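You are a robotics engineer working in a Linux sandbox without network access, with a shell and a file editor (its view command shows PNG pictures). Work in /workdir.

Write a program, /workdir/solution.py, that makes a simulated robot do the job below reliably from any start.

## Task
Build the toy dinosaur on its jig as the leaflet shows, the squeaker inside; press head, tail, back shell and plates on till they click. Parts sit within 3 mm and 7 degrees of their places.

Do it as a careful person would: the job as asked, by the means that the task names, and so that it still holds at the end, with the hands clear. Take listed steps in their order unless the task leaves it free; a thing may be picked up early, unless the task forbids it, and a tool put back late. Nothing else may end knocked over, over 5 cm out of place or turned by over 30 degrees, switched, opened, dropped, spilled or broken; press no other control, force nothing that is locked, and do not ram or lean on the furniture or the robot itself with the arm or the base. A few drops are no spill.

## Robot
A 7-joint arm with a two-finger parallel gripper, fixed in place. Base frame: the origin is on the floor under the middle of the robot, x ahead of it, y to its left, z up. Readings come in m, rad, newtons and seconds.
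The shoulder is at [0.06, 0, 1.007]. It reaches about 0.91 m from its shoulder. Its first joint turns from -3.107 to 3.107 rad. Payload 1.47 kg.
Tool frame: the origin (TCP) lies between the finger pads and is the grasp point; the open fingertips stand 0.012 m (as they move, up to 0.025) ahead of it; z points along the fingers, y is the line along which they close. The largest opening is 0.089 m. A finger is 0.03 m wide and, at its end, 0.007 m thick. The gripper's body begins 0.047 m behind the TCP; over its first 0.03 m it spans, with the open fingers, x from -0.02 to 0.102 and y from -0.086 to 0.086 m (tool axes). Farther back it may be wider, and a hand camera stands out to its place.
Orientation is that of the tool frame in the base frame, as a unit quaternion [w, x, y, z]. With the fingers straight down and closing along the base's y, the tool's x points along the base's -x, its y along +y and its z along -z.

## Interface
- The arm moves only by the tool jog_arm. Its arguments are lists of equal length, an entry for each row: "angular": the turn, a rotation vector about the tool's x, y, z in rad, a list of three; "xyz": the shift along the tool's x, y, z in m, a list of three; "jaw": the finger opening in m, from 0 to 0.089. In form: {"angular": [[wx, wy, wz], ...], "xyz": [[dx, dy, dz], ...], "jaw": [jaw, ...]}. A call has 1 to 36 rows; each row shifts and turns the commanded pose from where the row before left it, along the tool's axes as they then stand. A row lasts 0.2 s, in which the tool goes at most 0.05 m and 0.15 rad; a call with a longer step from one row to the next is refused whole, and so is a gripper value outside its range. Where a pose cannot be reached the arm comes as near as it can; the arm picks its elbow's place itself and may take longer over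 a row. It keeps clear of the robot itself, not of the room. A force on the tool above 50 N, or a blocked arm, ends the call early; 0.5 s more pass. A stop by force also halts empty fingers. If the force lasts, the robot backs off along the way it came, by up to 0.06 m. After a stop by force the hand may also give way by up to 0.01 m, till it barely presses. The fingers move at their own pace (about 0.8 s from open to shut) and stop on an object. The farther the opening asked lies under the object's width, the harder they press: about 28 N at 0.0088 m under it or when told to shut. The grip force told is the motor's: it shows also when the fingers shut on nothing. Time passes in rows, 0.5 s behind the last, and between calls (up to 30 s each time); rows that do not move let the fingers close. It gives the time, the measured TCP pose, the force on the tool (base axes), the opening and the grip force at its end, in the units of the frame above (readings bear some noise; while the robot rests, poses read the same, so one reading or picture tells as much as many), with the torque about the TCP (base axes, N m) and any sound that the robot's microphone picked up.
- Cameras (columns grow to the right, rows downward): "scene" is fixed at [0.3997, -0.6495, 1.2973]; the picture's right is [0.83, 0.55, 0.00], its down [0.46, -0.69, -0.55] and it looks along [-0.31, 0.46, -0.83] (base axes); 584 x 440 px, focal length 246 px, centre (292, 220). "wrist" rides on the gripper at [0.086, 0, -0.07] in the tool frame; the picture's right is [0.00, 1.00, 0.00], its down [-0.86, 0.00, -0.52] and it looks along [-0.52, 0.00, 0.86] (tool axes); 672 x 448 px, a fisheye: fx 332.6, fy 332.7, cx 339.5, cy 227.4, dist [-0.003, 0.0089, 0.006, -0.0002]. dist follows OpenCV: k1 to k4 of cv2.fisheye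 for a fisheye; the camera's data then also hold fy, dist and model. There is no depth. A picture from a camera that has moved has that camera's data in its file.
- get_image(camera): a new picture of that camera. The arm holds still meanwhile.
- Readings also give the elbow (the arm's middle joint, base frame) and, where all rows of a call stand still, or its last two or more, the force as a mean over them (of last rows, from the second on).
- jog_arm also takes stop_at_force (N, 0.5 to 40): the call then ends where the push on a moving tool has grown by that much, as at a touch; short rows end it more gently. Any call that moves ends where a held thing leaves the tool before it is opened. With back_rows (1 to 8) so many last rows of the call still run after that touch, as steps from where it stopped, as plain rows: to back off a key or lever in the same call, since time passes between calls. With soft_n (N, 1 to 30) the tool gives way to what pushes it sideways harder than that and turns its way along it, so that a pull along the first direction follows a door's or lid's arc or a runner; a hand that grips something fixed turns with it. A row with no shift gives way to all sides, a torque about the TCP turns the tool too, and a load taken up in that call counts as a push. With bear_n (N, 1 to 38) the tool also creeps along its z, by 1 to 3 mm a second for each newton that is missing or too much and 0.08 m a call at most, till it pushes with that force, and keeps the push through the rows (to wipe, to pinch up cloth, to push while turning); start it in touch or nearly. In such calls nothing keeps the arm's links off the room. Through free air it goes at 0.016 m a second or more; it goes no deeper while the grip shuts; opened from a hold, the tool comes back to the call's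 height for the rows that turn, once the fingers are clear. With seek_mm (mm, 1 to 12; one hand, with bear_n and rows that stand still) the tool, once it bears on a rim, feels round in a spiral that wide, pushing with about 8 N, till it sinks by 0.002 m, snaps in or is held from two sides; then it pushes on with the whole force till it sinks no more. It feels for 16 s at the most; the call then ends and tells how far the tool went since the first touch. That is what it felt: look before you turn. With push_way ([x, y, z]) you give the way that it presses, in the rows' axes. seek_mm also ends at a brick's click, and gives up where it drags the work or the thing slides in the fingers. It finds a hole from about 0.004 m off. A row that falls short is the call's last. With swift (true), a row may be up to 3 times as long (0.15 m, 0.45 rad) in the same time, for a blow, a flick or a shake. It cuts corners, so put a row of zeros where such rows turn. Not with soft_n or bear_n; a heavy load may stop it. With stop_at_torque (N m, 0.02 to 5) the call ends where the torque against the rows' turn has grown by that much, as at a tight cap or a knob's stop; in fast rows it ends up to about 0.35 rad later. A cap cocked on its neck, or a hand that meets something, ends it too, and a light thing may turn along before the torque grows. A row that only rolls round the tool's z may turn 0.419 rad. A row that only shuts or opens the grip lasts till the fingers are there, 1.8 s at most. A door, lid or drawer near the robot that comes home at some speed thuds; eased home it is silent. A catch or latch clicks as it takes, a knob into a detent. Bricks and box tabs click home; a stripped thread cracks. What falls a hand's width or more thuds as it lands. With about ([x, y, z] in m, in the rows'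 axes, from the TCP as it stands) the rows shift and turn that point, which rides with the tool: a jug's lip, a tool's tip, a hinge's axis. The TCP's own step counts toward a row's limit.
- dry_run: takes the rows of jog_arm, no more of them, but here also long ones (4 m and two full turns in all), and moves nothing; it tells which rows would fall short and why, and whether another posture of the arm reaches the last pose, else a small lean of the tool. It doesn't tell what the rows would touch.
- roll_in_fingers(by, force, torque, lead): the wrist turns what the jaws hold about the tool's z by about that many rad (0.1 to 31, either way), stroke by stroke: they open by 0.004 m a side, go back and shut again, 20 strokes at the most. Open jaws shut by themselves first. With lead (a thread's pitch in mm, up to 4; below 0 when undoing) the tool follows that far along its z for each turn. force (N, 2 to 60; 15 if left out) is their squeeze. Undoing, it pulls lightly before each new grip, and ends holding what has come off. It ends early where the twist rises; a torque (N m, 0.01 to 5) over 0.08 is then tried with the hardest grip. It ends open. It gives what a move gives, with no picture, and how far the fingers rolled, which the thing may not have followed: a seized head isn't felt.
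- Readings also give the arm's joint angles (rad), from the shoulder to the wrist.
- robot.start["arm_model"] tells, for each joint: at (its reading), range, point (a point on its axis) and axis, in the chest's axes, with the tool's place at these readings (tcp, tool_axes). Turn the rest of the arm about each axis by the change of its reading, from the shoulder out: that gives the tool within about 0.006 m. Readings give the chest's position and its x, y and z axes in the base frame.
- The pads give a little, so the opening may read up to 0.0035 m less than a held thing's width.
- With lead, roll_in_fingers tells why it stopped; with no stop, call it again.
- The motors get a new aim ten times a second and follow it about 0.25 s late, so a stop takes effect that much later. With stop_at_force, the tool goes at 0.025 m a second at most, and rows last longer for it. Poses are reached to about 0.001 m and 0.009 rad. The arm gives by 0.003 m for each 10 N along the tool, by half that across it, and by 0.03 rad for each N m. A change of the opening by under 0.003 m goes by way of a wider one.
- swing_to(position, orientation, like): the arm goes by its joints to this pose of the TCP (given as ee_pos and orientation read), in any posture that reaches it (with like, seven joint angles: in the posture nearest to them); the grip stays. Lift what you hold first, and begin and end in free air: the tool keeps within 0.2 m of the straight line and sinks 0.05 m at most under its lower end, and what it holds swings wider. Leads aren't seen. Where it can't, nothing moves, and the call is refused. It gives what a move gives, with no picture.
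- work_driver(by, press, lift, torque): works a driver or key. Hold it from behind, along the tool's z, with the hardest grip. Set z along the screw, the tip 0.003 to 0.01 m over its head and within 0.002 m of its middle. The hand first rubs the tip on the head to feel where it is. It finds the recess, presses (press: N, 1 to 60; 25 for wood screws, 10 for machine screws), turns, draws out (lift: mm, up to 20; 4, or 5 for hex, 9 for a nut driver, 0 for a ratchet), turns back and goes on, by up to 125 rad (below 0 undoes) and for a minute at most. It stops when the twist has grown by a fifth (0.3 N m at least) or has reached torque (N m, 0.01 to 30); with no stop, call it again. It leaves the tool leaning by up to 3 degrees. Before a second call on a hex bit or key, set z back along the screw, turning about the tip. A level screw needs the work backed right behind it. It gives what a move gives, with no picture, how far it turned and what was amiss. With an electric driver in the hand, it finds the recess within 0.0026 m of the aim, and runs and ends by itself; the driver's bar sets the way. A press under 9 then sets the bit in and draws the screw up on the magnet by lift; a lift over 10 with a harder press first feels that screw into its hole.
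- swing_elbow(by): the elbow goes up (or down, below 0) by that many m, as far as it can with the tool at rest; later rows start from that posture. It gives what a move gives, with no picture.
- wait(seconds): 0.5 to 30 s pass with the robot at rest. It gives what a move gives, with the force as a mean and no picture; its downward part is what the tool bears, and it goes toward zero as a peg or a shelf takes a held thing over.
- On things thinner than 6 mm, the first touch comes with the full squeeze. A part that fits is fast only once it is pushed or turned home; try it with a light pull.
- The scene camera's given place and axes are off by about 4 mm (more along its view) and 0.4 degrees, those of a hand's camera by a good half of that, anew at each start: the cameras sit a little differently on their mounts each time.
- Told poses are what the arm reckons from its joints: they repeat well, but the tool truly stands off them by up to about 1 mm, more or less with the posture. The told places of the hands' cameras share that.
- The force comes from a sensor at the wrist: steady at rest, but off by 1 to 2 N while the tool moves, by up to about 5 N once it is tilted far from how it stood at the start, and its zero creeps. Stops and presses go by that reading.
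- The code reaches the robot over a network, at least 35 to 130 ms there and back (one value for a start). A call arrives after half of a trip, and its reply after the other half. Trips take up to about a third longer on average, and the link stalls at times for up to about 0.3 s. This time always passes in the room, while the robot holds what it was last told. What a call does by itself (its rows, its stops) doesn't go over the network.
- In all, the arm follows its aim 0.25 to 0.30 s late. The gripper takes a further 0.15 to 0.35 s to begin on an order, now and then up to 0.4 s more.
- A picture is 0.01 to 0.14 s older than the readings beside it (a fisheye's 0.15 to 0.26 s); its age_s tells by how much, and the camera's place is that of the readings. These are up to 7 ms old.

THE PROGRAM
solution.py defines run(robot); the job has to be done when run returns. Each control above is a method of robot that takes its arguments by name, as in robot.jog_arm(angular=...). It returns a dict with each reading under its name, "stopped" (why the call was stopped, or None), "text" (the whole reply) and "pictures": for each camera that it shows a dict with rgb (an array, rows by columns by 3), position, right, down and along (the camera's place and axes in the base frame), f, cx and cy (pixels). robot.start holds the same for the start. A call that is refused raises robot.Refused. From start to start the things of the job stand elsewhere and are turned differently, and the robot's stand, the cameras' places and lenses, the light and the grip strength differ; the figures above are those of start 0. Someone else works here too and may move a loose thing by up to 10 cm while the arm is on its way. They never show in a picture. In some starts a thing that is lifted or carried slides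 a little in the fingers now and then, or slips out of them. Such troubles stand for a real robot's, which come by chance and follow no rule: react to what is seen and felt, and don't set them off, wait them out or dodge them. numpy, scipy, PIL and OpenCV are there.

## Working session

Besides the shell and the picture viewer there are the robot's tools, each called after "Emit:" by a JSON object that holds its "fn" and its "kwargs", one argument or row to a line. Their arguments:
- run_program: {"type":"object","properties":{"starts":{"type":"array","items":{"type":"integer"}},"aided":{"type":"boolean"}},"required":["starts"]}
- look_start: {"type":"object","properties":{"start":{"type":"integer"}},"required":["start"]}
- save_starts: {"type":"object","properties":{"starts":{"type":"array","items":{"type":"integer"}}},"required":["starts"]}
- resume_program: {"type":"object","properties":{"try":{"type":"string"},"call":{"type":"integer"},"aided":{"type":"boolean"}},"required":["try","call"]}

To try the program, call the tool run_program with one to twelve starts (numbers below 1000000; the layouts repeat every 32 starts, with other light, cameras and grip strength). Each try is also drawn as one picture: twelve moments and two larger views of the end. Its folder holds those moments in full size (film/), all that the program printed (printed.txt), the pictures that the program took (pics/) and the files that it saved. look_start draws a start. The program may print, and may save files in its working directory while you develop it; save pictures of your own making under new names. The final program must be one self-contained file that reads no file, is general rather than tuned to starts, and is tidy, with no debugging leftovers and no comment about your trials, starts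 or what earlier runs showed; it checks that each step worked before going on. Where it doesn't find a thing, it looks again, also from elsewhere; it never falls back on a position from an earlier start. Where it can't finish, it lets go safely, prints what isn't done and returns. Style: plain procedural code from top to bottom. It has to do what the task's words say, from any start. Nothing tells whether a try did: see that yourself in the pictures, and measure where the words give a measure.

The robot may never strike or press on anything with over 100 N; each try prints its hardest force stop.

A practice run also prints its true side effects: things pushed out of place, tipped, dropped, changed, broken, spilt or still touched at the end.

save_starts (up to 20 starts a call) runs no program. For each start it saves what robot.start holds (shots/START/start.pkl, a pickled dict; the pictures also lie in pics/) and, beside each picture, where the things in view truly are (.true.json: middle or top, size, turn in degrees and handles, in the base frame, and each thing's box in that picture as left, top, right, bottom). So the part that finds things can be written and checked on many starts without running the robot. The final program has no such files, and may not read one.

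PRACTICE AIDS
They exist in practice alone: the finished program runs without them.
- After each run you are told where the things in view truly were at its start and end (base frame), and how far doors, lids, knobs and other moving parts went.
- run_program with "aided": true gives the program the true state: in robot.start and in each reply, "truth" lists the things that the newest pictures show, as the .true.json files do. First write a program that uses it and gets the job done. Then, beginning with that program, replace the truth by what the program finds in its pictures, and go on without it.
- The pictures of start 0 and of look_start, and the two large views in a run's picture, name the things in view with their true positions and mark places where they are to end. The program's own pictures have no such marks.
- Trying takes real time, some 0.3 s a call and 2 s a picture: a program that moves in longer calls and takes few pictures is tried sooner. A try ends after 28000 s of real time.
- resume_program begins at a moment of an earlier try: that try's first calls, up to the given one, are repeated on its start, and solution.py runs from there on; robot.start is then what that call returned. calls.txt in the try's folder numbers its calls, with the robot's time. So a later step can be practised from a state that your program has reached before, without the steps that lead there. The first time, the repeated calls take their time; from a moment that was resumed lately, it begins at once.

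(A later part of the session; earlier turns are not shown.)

```bash
cd /workdir && cat dev/trace.py dev/an.py dev/vt.py dev/t7.py dev/t6.py dev/q2.py; ls; ls tries | tail -20; nproc; free -g
```

```text
# dev tracing
import pickle, time
np.set_printoptions(precision=1,suppress=True,linewidth=220)
KIND={'figure jig':'jig','cream belly shell':'belly','dinosaur leg':'leg','black squeaker':'squeaker','dinosaur head':'head','dinosaur tail':'tail','teal back shell':'back','small red back plate':'small plate','medium red back plate':'medium plate','large red back plate':'large plate','white parts board':'board','tray of dinosaur shells':'tray','dinosaur leaflet':'leaflet'}
LOG={'views':[],'n':0,'t':0,'calls':-1}; TF=open('trace.txt','w')
def say(*a): print(f"{LOG['t']:.0f}s c{LOG['calls']} v{len(LOG['views'])}",*a,file=TF,flush=True)
def brief(t): return None if not t else f"{t['kind']} {middle_of(t)*1000} q{t['quality']:.2f} L{np.degrees(lean(t['T'])):.0f} h{np.degrees(heading(t['T'])):.0f}{'' if t['sure'] else ' UNSURE'}"
def slim(): return [{k:v for k,v in t.items() if k not in('shape','views')} for t in state['things']]
def wrapf(name,after=None,before=None):
    f=globals()[name]
    def g(*a,**k):
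        pre=before(*a,**k) if before else None
        r=f(*a,**k)
        if after:
            m=after(r,pre,*a,**k)
            if m is not None: say(name,m)
        return r
    globals()[name]=g
def _n(r,pre,reply):
    LOG['t']=reply.get('time_s',LOG['t']); LOG['calls']+=1; LOG['last']=dict(LOG.get('last',{}),**{k:v for k,v in reply.items() if k!='pictures'})
    if reply.get('heard'): say('HEARD',reply['heard'])
    if reply.get('stopped') and 'changed by as much' not in reply['stopped']: say('STOPPED',reply['stopped'][:150])
wrapf('note',_n)
def _v(r,pre,picture,tool,gap):
    r['n']=len(LOG['views'])
    LOG['views'].append({'picture':dict(picture,rgb=cv2.imencode('.png',picture['rgb'])[1]),'tool':tool,'gap':gap,'joints':state['joints'],'things':slim(),'mount_fix':state['mount_fix'],'truth':LOG['last'].get('truth')})
wrapf('make_view',_v)
def tdiff(t):
    tr=[x for x in (LOG['last'].get('truth') or []) if t and np.linalg.norm(middle_of(t)-x['centre'])<0.02 and KIND[x['name']] not in FOOTPRINTS]
    x=min(tr,key=lambda x:np.linalg.norm(middle_of(t)-x['centre']),default=None)
    return '' if x is None else f" truth {KIND[x['name']] if KIND[x['name']]!=t['kind'] else ''}{(middle_of(t)-x['centre'])*1000} L{x['tilt']}"
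wrapf('calibrate',lambda r,p,v:f"{r} {brief(things('jig')[0])} mount {state['mount_fix'][:3,3]*1000}")
wrapf('inspect',lambda r,p,point,colour,reach=0.07:f"{colour} {point*1000} r{reach} -> {brief(r)} views {len(r['views']) if r else ''}{tdiff(r)}")
def desc(p):
    if not p: return 'NONE'
    g=p['grip']; tl=lambda T:np.degrees(np.arccos(-T[2,2].clip(-1,1)))
    return f"{'' if 'bearers' not in p else 'RAIL ' if p['bearers'] else 'STAGE%.0f '%np.degrees(lean(p['place']['goal']))}c{p['cost']:.1f}(p{p['pick']['cost']:.1f} q{p['place']['cost']:.1f}) y{g['style']} s{g['pinch'][0]*1000:.0f} d{(tip_reach(g['width'])-g['pinch'][2])*1000:.0f} t{tl(p['pick']['tool']):.0f}/{tl(p['place']['tool']):.0f} m{(p['pick']['opening']-g['width'])*500:.0f}"
wrapf('plan_step',lambda r,p,part,goals:part['kind']+' '+desc(r))
wrapf('travel',lambda r,p,T,j:None if r else 'NOROUTE' if LOG['calls']==p else f"FAILED miss {miss(T)*1000:.1f} goal {T[:3,3]*1000} j {j} at {state['joints']}",lambda *a:LOG['calls'])
wrapf('look_at',lambda r,p,point,*a,**k:None if r else f"NO VIEW {point*1000}")
wrapf('has_stayed',lambda r,p,part:None if r and np.linalg.norm(middle_of(part)-p)<0.001 else f"{r} {(middle_of(part)-p)*1000}",lambda part:middle_of(part))
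wrapf('come_down',lambda r,p,tool,o:'FAILED at %.1f'%((state['tool'][2,3]-tool[2,3])*1000) if r is None else None if r is tool and miss(tool)<0.001 else f"floor {(r[2,3]-tool[2,3])*1000:.1f} miss {(state['tool'][:3,3]-r[:3,3])*1000}")
wrapf('pick_up',lambda r,p,part,g,pick:f"{r} gap {state['gap']*1000:.1f}/{g['width']*1000:.1f}")
def _m(r,pre,part,view,s):
    d=part['in_hand']@inverse(pre); m=carry(pre,part['shape']['middle'])
    LOG['m']=f"hand q{r:.2f} {(carry(d,m)-m)*1000} {np.degrees(turn_vector(d))}"
    T=state['tool']@part['in_hand']; LOG['m']+=tdiff(dict(part,T=T))
wrapf('measure_in_hand',_m,lambda part,v,s:part['in_hand'])
wrapf('aim',lambda r,p,part,goal,b:f"{LOG.get('m')} goal {None if r is None else (r[:3,3]-goal[:3,3])*1000}")
def _p(r,pre,d,f):
    h=state['held']; LOG['push']=LOG.get('push','')+f" {f}N:{(pre-state['tool'][2,3])*1000:.1f}{'' if r else '!'}"
wrapf('push_down',_p,lambda d,f:state['tool'][2,3])
def _s(r,pre,part,goal,b): return f"{'FAILED' if r is None else 'ok'} short {short_of(part,goal if r is None else r)*1000:.1f} F{LOG['last']['force']}{LOG.pop('push','')}"
wrapf('set_in',_s,lambda *a:LOG.pop('push',''))
wrapf('deliver',lambda r,p,*a:None if r else f"FAILED gap {state['gap']*1000:.1f}")
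wrapf('give_up',lambda r,p,*a:f"lost_at {state['lost_at']}")
wrapf('press',lambda r,p,part,c:f"{part['kind']} {clicked()}{LOG.pop('push','')}",lambda *a:LOG.pop('push',''))
wrapf('sits',lambda r,p,place,v:f"{place['kind']} {r} {(inverse(goal_of(place))@place['part']['T'])[:3,3]*1000} {np.degrees(wrap(heading(place['part']['T'])-heading(goal_of(place)))) if place['kind'] not in ROUND else 0:.1f}")
wrapf('refit',lambda r,p,b,v,s:'FAILED '+b[0]['kind'] if r is None else None)
wrapf('overview',lambda r,p:'')
_run=run
def run(robot):
    LOG['start']={k:v for k,v in robot.start.items()}
    try: _run(robot)
    finally:
        say('END cpu',time.process_time(),[(p['kind'],p['failures']) for p in state['places'] if p['failures']])
        LOG.update(table={k:state.get(k) for k in('table','table_size','walls')}); LOG.pop('last'); pickle.dump(LOG,open('log.pkl','wb'))
import sys,re,glob
def odd(l):
    w=l.split(); f=w[3] if len(w)>3 else ''
    q=re.search(r' q([0-9.]+) ',l)
    if f in('overview','calibrate'): return f=='overview' and int(w[2][1:])>6 or 'False' in l
    if f=='HEARD': return w[4]!='snap'
    if f=='inspect': return 'None' in l or 'UNSURE' in l or 'views 2' not in l or 'truth' not in l or re.search(r'truth [a-z]',l) or float(q.group(1))<0.62
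    if f=='plan_step': return 'NONE' in l or 'RAIL' in l or 'STAGE' in l or float(re.search(r' c([0-9.]+)\(',l).group(1))>3
    if f=='come_down': return 'FAILED' in l
    if f=='pick_up': return 'False' in l
    if f=='aim':
        v=[[float(x) for x in g.split()] for g in re.findall(r'\[([^\]]*)\]',l)]
        return 'None' in l or float(q.group(1))<0.5 or max(map(abs,v[0]))>3.5 or max(map(abs,v[1]))>5 or max(map(abs,v[-1]))>2 or (len(v)==4 and max(map(abs,v[2][:2]))>3)
    if f=='set_in': return 'FAILED' in l or l.count('3N')>1
    if f=='press': return 'False' in l or 'plate' in l
    if f=='sits': return 'home' not in l
    return True
run=sys.argv[1]
for s in sys.argv[2:]:
    lines=open(glob.glob(f'/workdir/runs/{run}_start{s}/trace.txt')[0]).read().splitlines(); print('==',s); last=None; cur=''; shown=''
    for l in lines:
        if ' plan_step ' in l: cur=l
        if odd(l):
            k=' '.join(l.split()[3:])
            if cur and cur!=shown and l!=cur and 'inspect' not in l: print('  (',' '.join(cur.split()[4:]),')')
            if 'inspect' not in l: shown=cur
            if k!=last: print(re.sub(r'\[ ','[',re.sub(r' +',' ',l))[:170])
            last=k
import numpy as np, cv2, pickle, glob, sys, time
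from scipy.spatial.transform import Rotation
from scipy import ndimage
from scipy.optimize import least_squares
np.set_printoptions(precision=4,suppress=True,linewidth=200)
for f in sorted(glob.glob('/workdir/src/*.py')): exec(compile(open(f).read(),f,'exec'))
state.update(mount_fix=np.eye(4),mat=None,calibrated=False)
SH=build_shapes()
def loadview(f):
    r=pickle.load(open(f,'rb')); return make_view(r['pictures']['wrist'],pose(*r['pose']) if 'pose' in r else np.eye(4),r.get('gap',0.089))
def overlay(view,items,z=4,pad=12,box=None,match=None):
    lines=[contour(s,T,view,[o for o in items if o[1] is not T],spacing=2.0) for s,T in items]
    uv=np.vstack([l['uv'] for l in lines])
    if box is None:
        c=(uv.min(0)+uv.max(0))/2; h=(uv.max(0)-uv.min(0))/2+pad
    else: c=(uv.min(0)+uv.max(0))/2 if len(uv) else np.array([336,224]); h=np.array(box)/2
    lo=np.round(c-h); W,H=(2*h*z).astype(int)
    M=np.float32([[z,0,-lo[0]*z],[0,z,-lo[1]*z]])
    im=cv2.warpAffine(view['rgb'],M,(W,H),flags=cv2.INTER_CUBIC)
    for l in lines:
        for p,o in zip((l['uv']-lo)*z,l['outline']): cv2.circle(im,(int(round(p[0])),int(round(p[1]))),1,(255,255,0) if o else (255,0,255),-1)
    return im[::-1,::-1]
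def mont(ims,cols,out='/workdir/pics/a.png'):
    H=max(i.shape[0] for i in ims);W=max(i.shape[1] for i in ims)
    ims=[np.pad(i,((0,H-i.shape[0]),(0,W-i.shape[1]),(0,0))) for i in ims]
    while len(ims)%cols: ims.append(np.zeros_like(ims[0]))
    cv2.imwrite(out,np.vstack([np.hstack(ims[i:i+cols]) for i in range(0,len(ims),cols)])[:,:,::-1])
KIND={'figure jig':'jig','cream belly shell':'belly','dinosaur leg':'leg','black squeaker':'squeaker','dinosaur head':'head','dinosaur tail':'tail','teal back shell':'back','small red back plate':'small plate','medium red back plate':'medium plate','large red back plate':'large plate','white parts board':'board','tray of dinosaur shells':'tray','dinosaur leaflet':'leaflet'}
class FakeRobot: pass
def loadlog(f,tags=None):
    L=pickle.load(open(f,'rb')); r=FakeRobot(); r.start=L['start']
    global build_shapes
    keep=build_shapes; build_shapes=lambda: SH
    set_up(r); build_shapes=keep
    if state.get('mat') is None: state['mat']=mat_colour(L['start']['pictures']['wrist']['rgb'])
    views=[]
    for v in L['views']:
        if tags is None or v['tag'] in tags:
            w=make_view(v['picture'],v['tool'],v['gap']); w['tag']=v['tag']; views.append(w)
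    return L,views
def over(s): return loadlog(glob.glob(f'/workdir/runs/01[678]_start{s}/log.pkl')[0])
def compare(L,verbose=False,found=None):
    out=[]; P=[t for t in (found or things()) if t['kind'] not in FOOTPRINTS]; used=set()
    for t in L['truth']:
        k=KIND[t['name']]
        if k in FOOTPRINTS: continue
        d=[np.linalg.norm(middle_of(p)-t['centre']) for p in P]; i=int(np.argmin(d)) if d else -1
        if i<0 or d[i]>0.02: out.append(f"MISS {k} {t['centre']} tilt{t['tilt']}"); continue
        used.add(i); p=P[i]; tl=np.degrees(lean(p['T']))
        dy=np.degrees(wrap(heading(p['T'])-np.radians(t['yaw']+(180 if k in('belly','head') else 0))))
        if k in TWO_WAY or k=='belly': dy=(dy+90)%180-90
        if k in ROUND or t['tilt']>30: dy=0
        if verbose or p['kind']!=k or d[i]>0.008 or abs(tl-t['tilt'])>25 or p['quality']<0.55 or (abs(dy)>15 and k not in PLATES):
            out.append(f"{k}->{p['kind'] if p['kind']!=k else ''} q{p['quality']:.2f} {d[i]*1000:.0f}mm tilt{t['tilt']}/{tl:.0f} dy{dy:.0f}")
    out+=[f"EXTRA {p['kind']} {middle_of(p).round(3)} q{p['quality']:.2f}" for i,p in enumerate(P) if i not in used]
    return out
_LOGS={}
def runlog(tag):
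    f=glob.glob(f'/workdir/runs/{tag}/log.pkl')[-1] if '_' in str(tag) else sorted(glob.glob(f'/workdir/runs/*_start{tag}/log.pkl'))[-1]
    L=pickle.load(open(f,'rb')); r=FakeRobot(); r.start=L['start']
    global build_shapes
    keep=build_shapes; build_shapes=lambda: SH
    set_up(r); build_shapes=keep
    state.update(L['table']); state['calibrated']=True
    return L
def getview(L,n,restore=True):
    v=L['views'][n]; p=dict(v['picture'],rgb=cv2.imdecode(v['picture']['rgb'],1))
    if restore:
        state['mount_fix']=v['mount_fix']; state['things']=[dict(t,shape=SH[t['kind']],views=[]) for t in v['things']]
        state.update(tool=v['tool'],gap=v['gap'],joints=v['joints'])
    w=make_view(p,v['tool'],v['gap']); w['truth']=v.get('truth'); w['n']=n; return w
def crop(view,point,half=50,z=4,items=()):
    c=pixels(view,np.array([point],float))[0]; lo=np.round(c-half)
    im=cv2.warpAffine(view['rgb'],np.float32([[z,0,-lo[0]*z],[0,z,-lo[1]*z]]),(int(2*half*z),)*2,flags=cv2.INTER_CUBIC)
    for s,T in items:
        l=contour(s,T,view,[o for o in items if o[1] is not T],spacing=2.5)
        for p,o in zip((l['uv']-lo)*z,l['outline']): cv2.circle(im,(int(round(p[0])),int(round(p[1]))),1,(255,255,0) if o else (255,0,255),-1)
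    im=np.ascontiguousarray(im[::-1,::-1]); cv2.putText(im,str(view.get('n','')),(4,16),0,0.55,(255,255,255),1)
    return im
def brief(t): return None if not t else f"{t['kind']} {(middle_of(t)*1000).round(1)} q{t['quality']:.2f} L{np.degrees(lean(t['T'])):.0f} h{np.degrees(heading(t['T'])):.0f}{'' if t['sure'] else ' UNSURE'}"
# in-hand regression: all logged aim views, true and with a made-up slide
exec(open('/workdir/dev/vt.py').read())
import re,collections,os
def cases():
    for f in sorted(glob.glob('/workdir/runs/02[12]_start*/trace.txt')):
        tag=f.split('/')[-2]; L=None; kind=None
        for l in open(f):
            m=re.search(r'plan_step (.*?) (RAIL|STAGE|c\d|NONE)',l)
            if m: kind=m.group(1)
            if ' aim hand' in l and 'goal None' not in l:
                L=L or runlog(tag); yield tag,L,int(l.split()[2][1:])-1,kind
if __name__=='__main__':
  R=collections.defaultdict(list); rng=np.random.default_rng(0)
  for i,(tag,L,n,kind) in enumerate(cases()):
    if i%2!=int(sys.argv[1]) or tag in('022_start3','022_start1','022_start29') : continue
    v=getview(L,n); tcp=v['tool'][:3,3]
    c=[t for t in loose(kind) if 'in_hand' in t]
    tr=[x for x in v['truth'] if KIND[x['name']]==kind and np.linalg.norm(x['centre']-tcp)<0.06]
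    if not c or not tr: continue
    part=c[-1]; x=min(tr,key=lambda x:np.linalg.norm(x['centre']-carry(v['tool']@part['in_hand'],part['shape']['middle'])))
    prior=part['in_hand']; out=[]
    for slid in (0,0.007):
        part['in_hand']=inverse(v['tool'])@shifted(v['tool']@prior,UP*slid)
        q=measure_in_hand(part,v,members(toy())); out.append((q,(carry(v['tool']@part['in_hand'],part['shape']['middle'])-x['centre'])*1000))
    R[kind].append(out[0][1])
    if np.linalg.norm(out[0][1]-out[1][1])>2 or out[0][0]<0.5 or (np.linalg.norm(out[0][1])>3.5 and kind!='back'): print(tag,n,kind,[(round(float(q),2),e.round(1).tolist()) for q,e in out])
  for k,e in R.items(): print(k,len(e),np.median(e,0).round(1),np.std(e,0).round(1))
exec(open('/workdir/dev/vt.py').read())
def desc(p):
    if not p: return 'NONE'
    g=p['grip']; tl=lambda T:np.degrees(np.arccos(-T[2,2].clip(-1,1)))
    return f"c{p['cost']:.1f}(p{p['pick']['cost']:.1f} q{p['place']['cost']:.1f}) y{g['style']} s{g['pinch'][0]*1000:.0f} d{(tip_reach(g['width'])-g['pinch'][2])*1000:.0f} t{tl(p['pick']['tool']):.0f}/{tl(p['place']['tool']):.0f} m{(p['pick']['opening']-g['width'])*500:.0f}"
L=runlog(28); getview(L,118)
part=min(loose(),key=lambda t:np.linalg.norm(middle_of(t)-(.512,.347,.745))); print(brief(part),part['T'][:3,:3].round(2),np.degrees(bearing(middle_of(part))))
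picks={}
for left,poses,b in stopovers(part):
    t=time.time(); print(left,poses[0][:3,3],desc(plan_move(part,poses,30,picks)),round(time.time()-t,1))
G=grips_for(part['kind']); print([(G[n]['style'],round(np.degrees(np.arccos(-p['tool'][2,2]))),round(G[n]['pinch'][0]*1000)) for n,p in picks.items() if p][:40])
L=runlog(13); getview(L,70); part=loose('tail')[0]; belly=things('belly')[0]
goal=belly['T']@flat_pose(-.0363,0,.022,np.pi); print(desc(plan_move(part,[goal],30,{},3)))
exec(open('/workdir/dev/vt.py').read())
def loadlay(n):
    D=pickle.load(open(f'/workdir/dev/lay/{n}.pkl','rb')); r=FakeRobot(); r.start=D['start']
    global build_shapes
    keep=build_shapes; build_shapes=lambda: SH
    set_up(r); build_shapes=keep
    state.update(table=D['table'],table_size=D['table_size'],walls=D['walls'],things=[new_thing(k,T) for k,T in D['things']])
def desc(p):
    if not p: return 'NONE'
    g=p['grip']; tl=lambda T:np.degrees(np.arccos(-T[2,2].clip(-1,1)))
    return f"{'' if 'bearers' not in p else 'RAIL ' if p['bearers'] else 'STAGE%.0f '%np.degrees(lean(p['place']['goal']))}c{p['cost']:.1f}(p{p['pick']['cost']:.1f} q{p['place']['cost']:.1f}) y{g['style']} s{g['pinch'][0]*1000:.0f} d{(tip_reach(g['width'])-g['pinch'][2])*1000:.0f} t{tl(p['pick']['tool']):.0f}/{tl(p['place']['tool']):.0f}"
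if __name__=='__main__':
  thr=float(sys.argv[1])
  for n in map(int,sys.argv[2:]):
    loadlay(n); J=things('jig')[0]['T']; B=J@pose((0,0,.0329)); K=B@pose((0,0,.031)); out=[]
    seq=[('leg',J@pose((x*MM,y*MM,.014))) for x,y in LEG_SPOTS]+[('belly',B),('squeaker',B@pose((0,0,.022))),('head',B@pose((.0363,0,.022))),('tail',B@flat_pose(-.0363,0,.022,np.pi)),('back',K)]
    seq+=[(k,K@pose((x*MM,0,z*MM))) for k,x,z in (('small plate',-44.3,27.5),('medium plate',-23.1,31.5),('large plate',0,32.2),('medium plate',23.1,31.5),('small plate',44.3,27.5))]
    t0=time.time()
    for k,G in seq:
        part=[t for t in things(k) if not t['built']][0]; t1=time.time(); c=middle_of(part); txt=f"{k} r{np.hypot(c[0]-.06,c[1]):.2f} L{np.degrees(lean(part['T'])):.0f}"
        for it in range(4):
            p=plan_step(part,[G]); txt+=' > '+desc(p)
            if not p or 'bearers' not in p: break
            part['T']=p['place']['goal']; part['laid']=lean(part['T'])>1
        if not p or it or p['cost']>thr: out.append(txt+f" {time.time()-t1:.0f}s")
        part.update(T=G,built=True)
    if out: print(n,' | '.join(out).replace(' plate',''),flush=True)
__pycache__
dev
mk.sh
pics
runs
shots
show.sh
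solution.py
src
src_v1
start0
truth.py
2
               total        used        free      shared  buff/cache   available
Mem:               3           0           2           0           0           3
Swap:              0           0           0ls: cannot access 'tries': No such file or directory
```

```bash
cd /workdir && cat runs/02[12]_start*/trace.txt | grep HEARD | cut -d' ' -f5- | sort | uniq -c; grep -h -B3 -A1 "HEARD.*pop" runs/022_start{0,28}/trace.txt | cut -c1-170 | head -24; for s in 0 1 3 4 5 8 13 18 24 25 28 29; do echo -n "$s: "; grep -c "pick_up True" runs/022_start$s/trace.txt | tr '\n' ' '; grep -h "give_up lost_at \[" runs/022_start$s/trace.txt | cut -d' ' -f1 | tr '\n' ' '; echo; done
```

```text
      2 pop
     62 snap
      2 thud
807s c596 v115 aim hand q0.70 [-0.3 -0.1 -0.5] [-0.1  0.8  0.1] truth [ 0.  -0.1 -1. ] L1 goal [ 0.1 -0.6  0.9]
814s c603 v116 aim hand q0.66 [ 0.4 -0.1 -0.2] [-0.1  0.1  0.1] truth [-0.9 -0.5 -1.3] L2 goal [ 0.1 -1.7  0.6]
834s c622 v117 aim hand q0.70 [ 0.2  0.1 -0. ] [ 0.2  0.  -0.3] truth [-0.7  0.5 -1.4] L1 goal [ 0.2 -0.1  0. ]
837s c624 v117 HEARD pop
844s c630 v117 set_in ok short 1.9 F[-0.3, 0.5, 2.1] 3N:5.1 5N:0.1 3N:6.3 5N:0.0 3N:6.3 5N:0.0 3N:6.2 5N:0.1 3N:6.2 5N:0.0 3N:6.4 5N:0.9 3N:7.2 5N:5.7 8N:0.0
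--
1005s c677 v137 HEARD snap
1005s c677 v137 set_in ok short 2.1 F[1.0, 0.1, 1.0] 3N:13.5
1017s c687 v139 sits small plate near [ 0.6 -0.1  2.6] 1.2
1028s c693 v139 HEARD pop
1028s c694 v139 press small plate False 3N:10.8 6N:-0.1 9N:0.0
0: 15 638s 
1: 22 
3: 5 109s 
4: 16 172s 517s 
5: 7 202s 396s 
8: 15 967s 
13: 23 
18: 19 
24: 15 
25: 15 
28: 15 489s 
29: 8 1652s 
```

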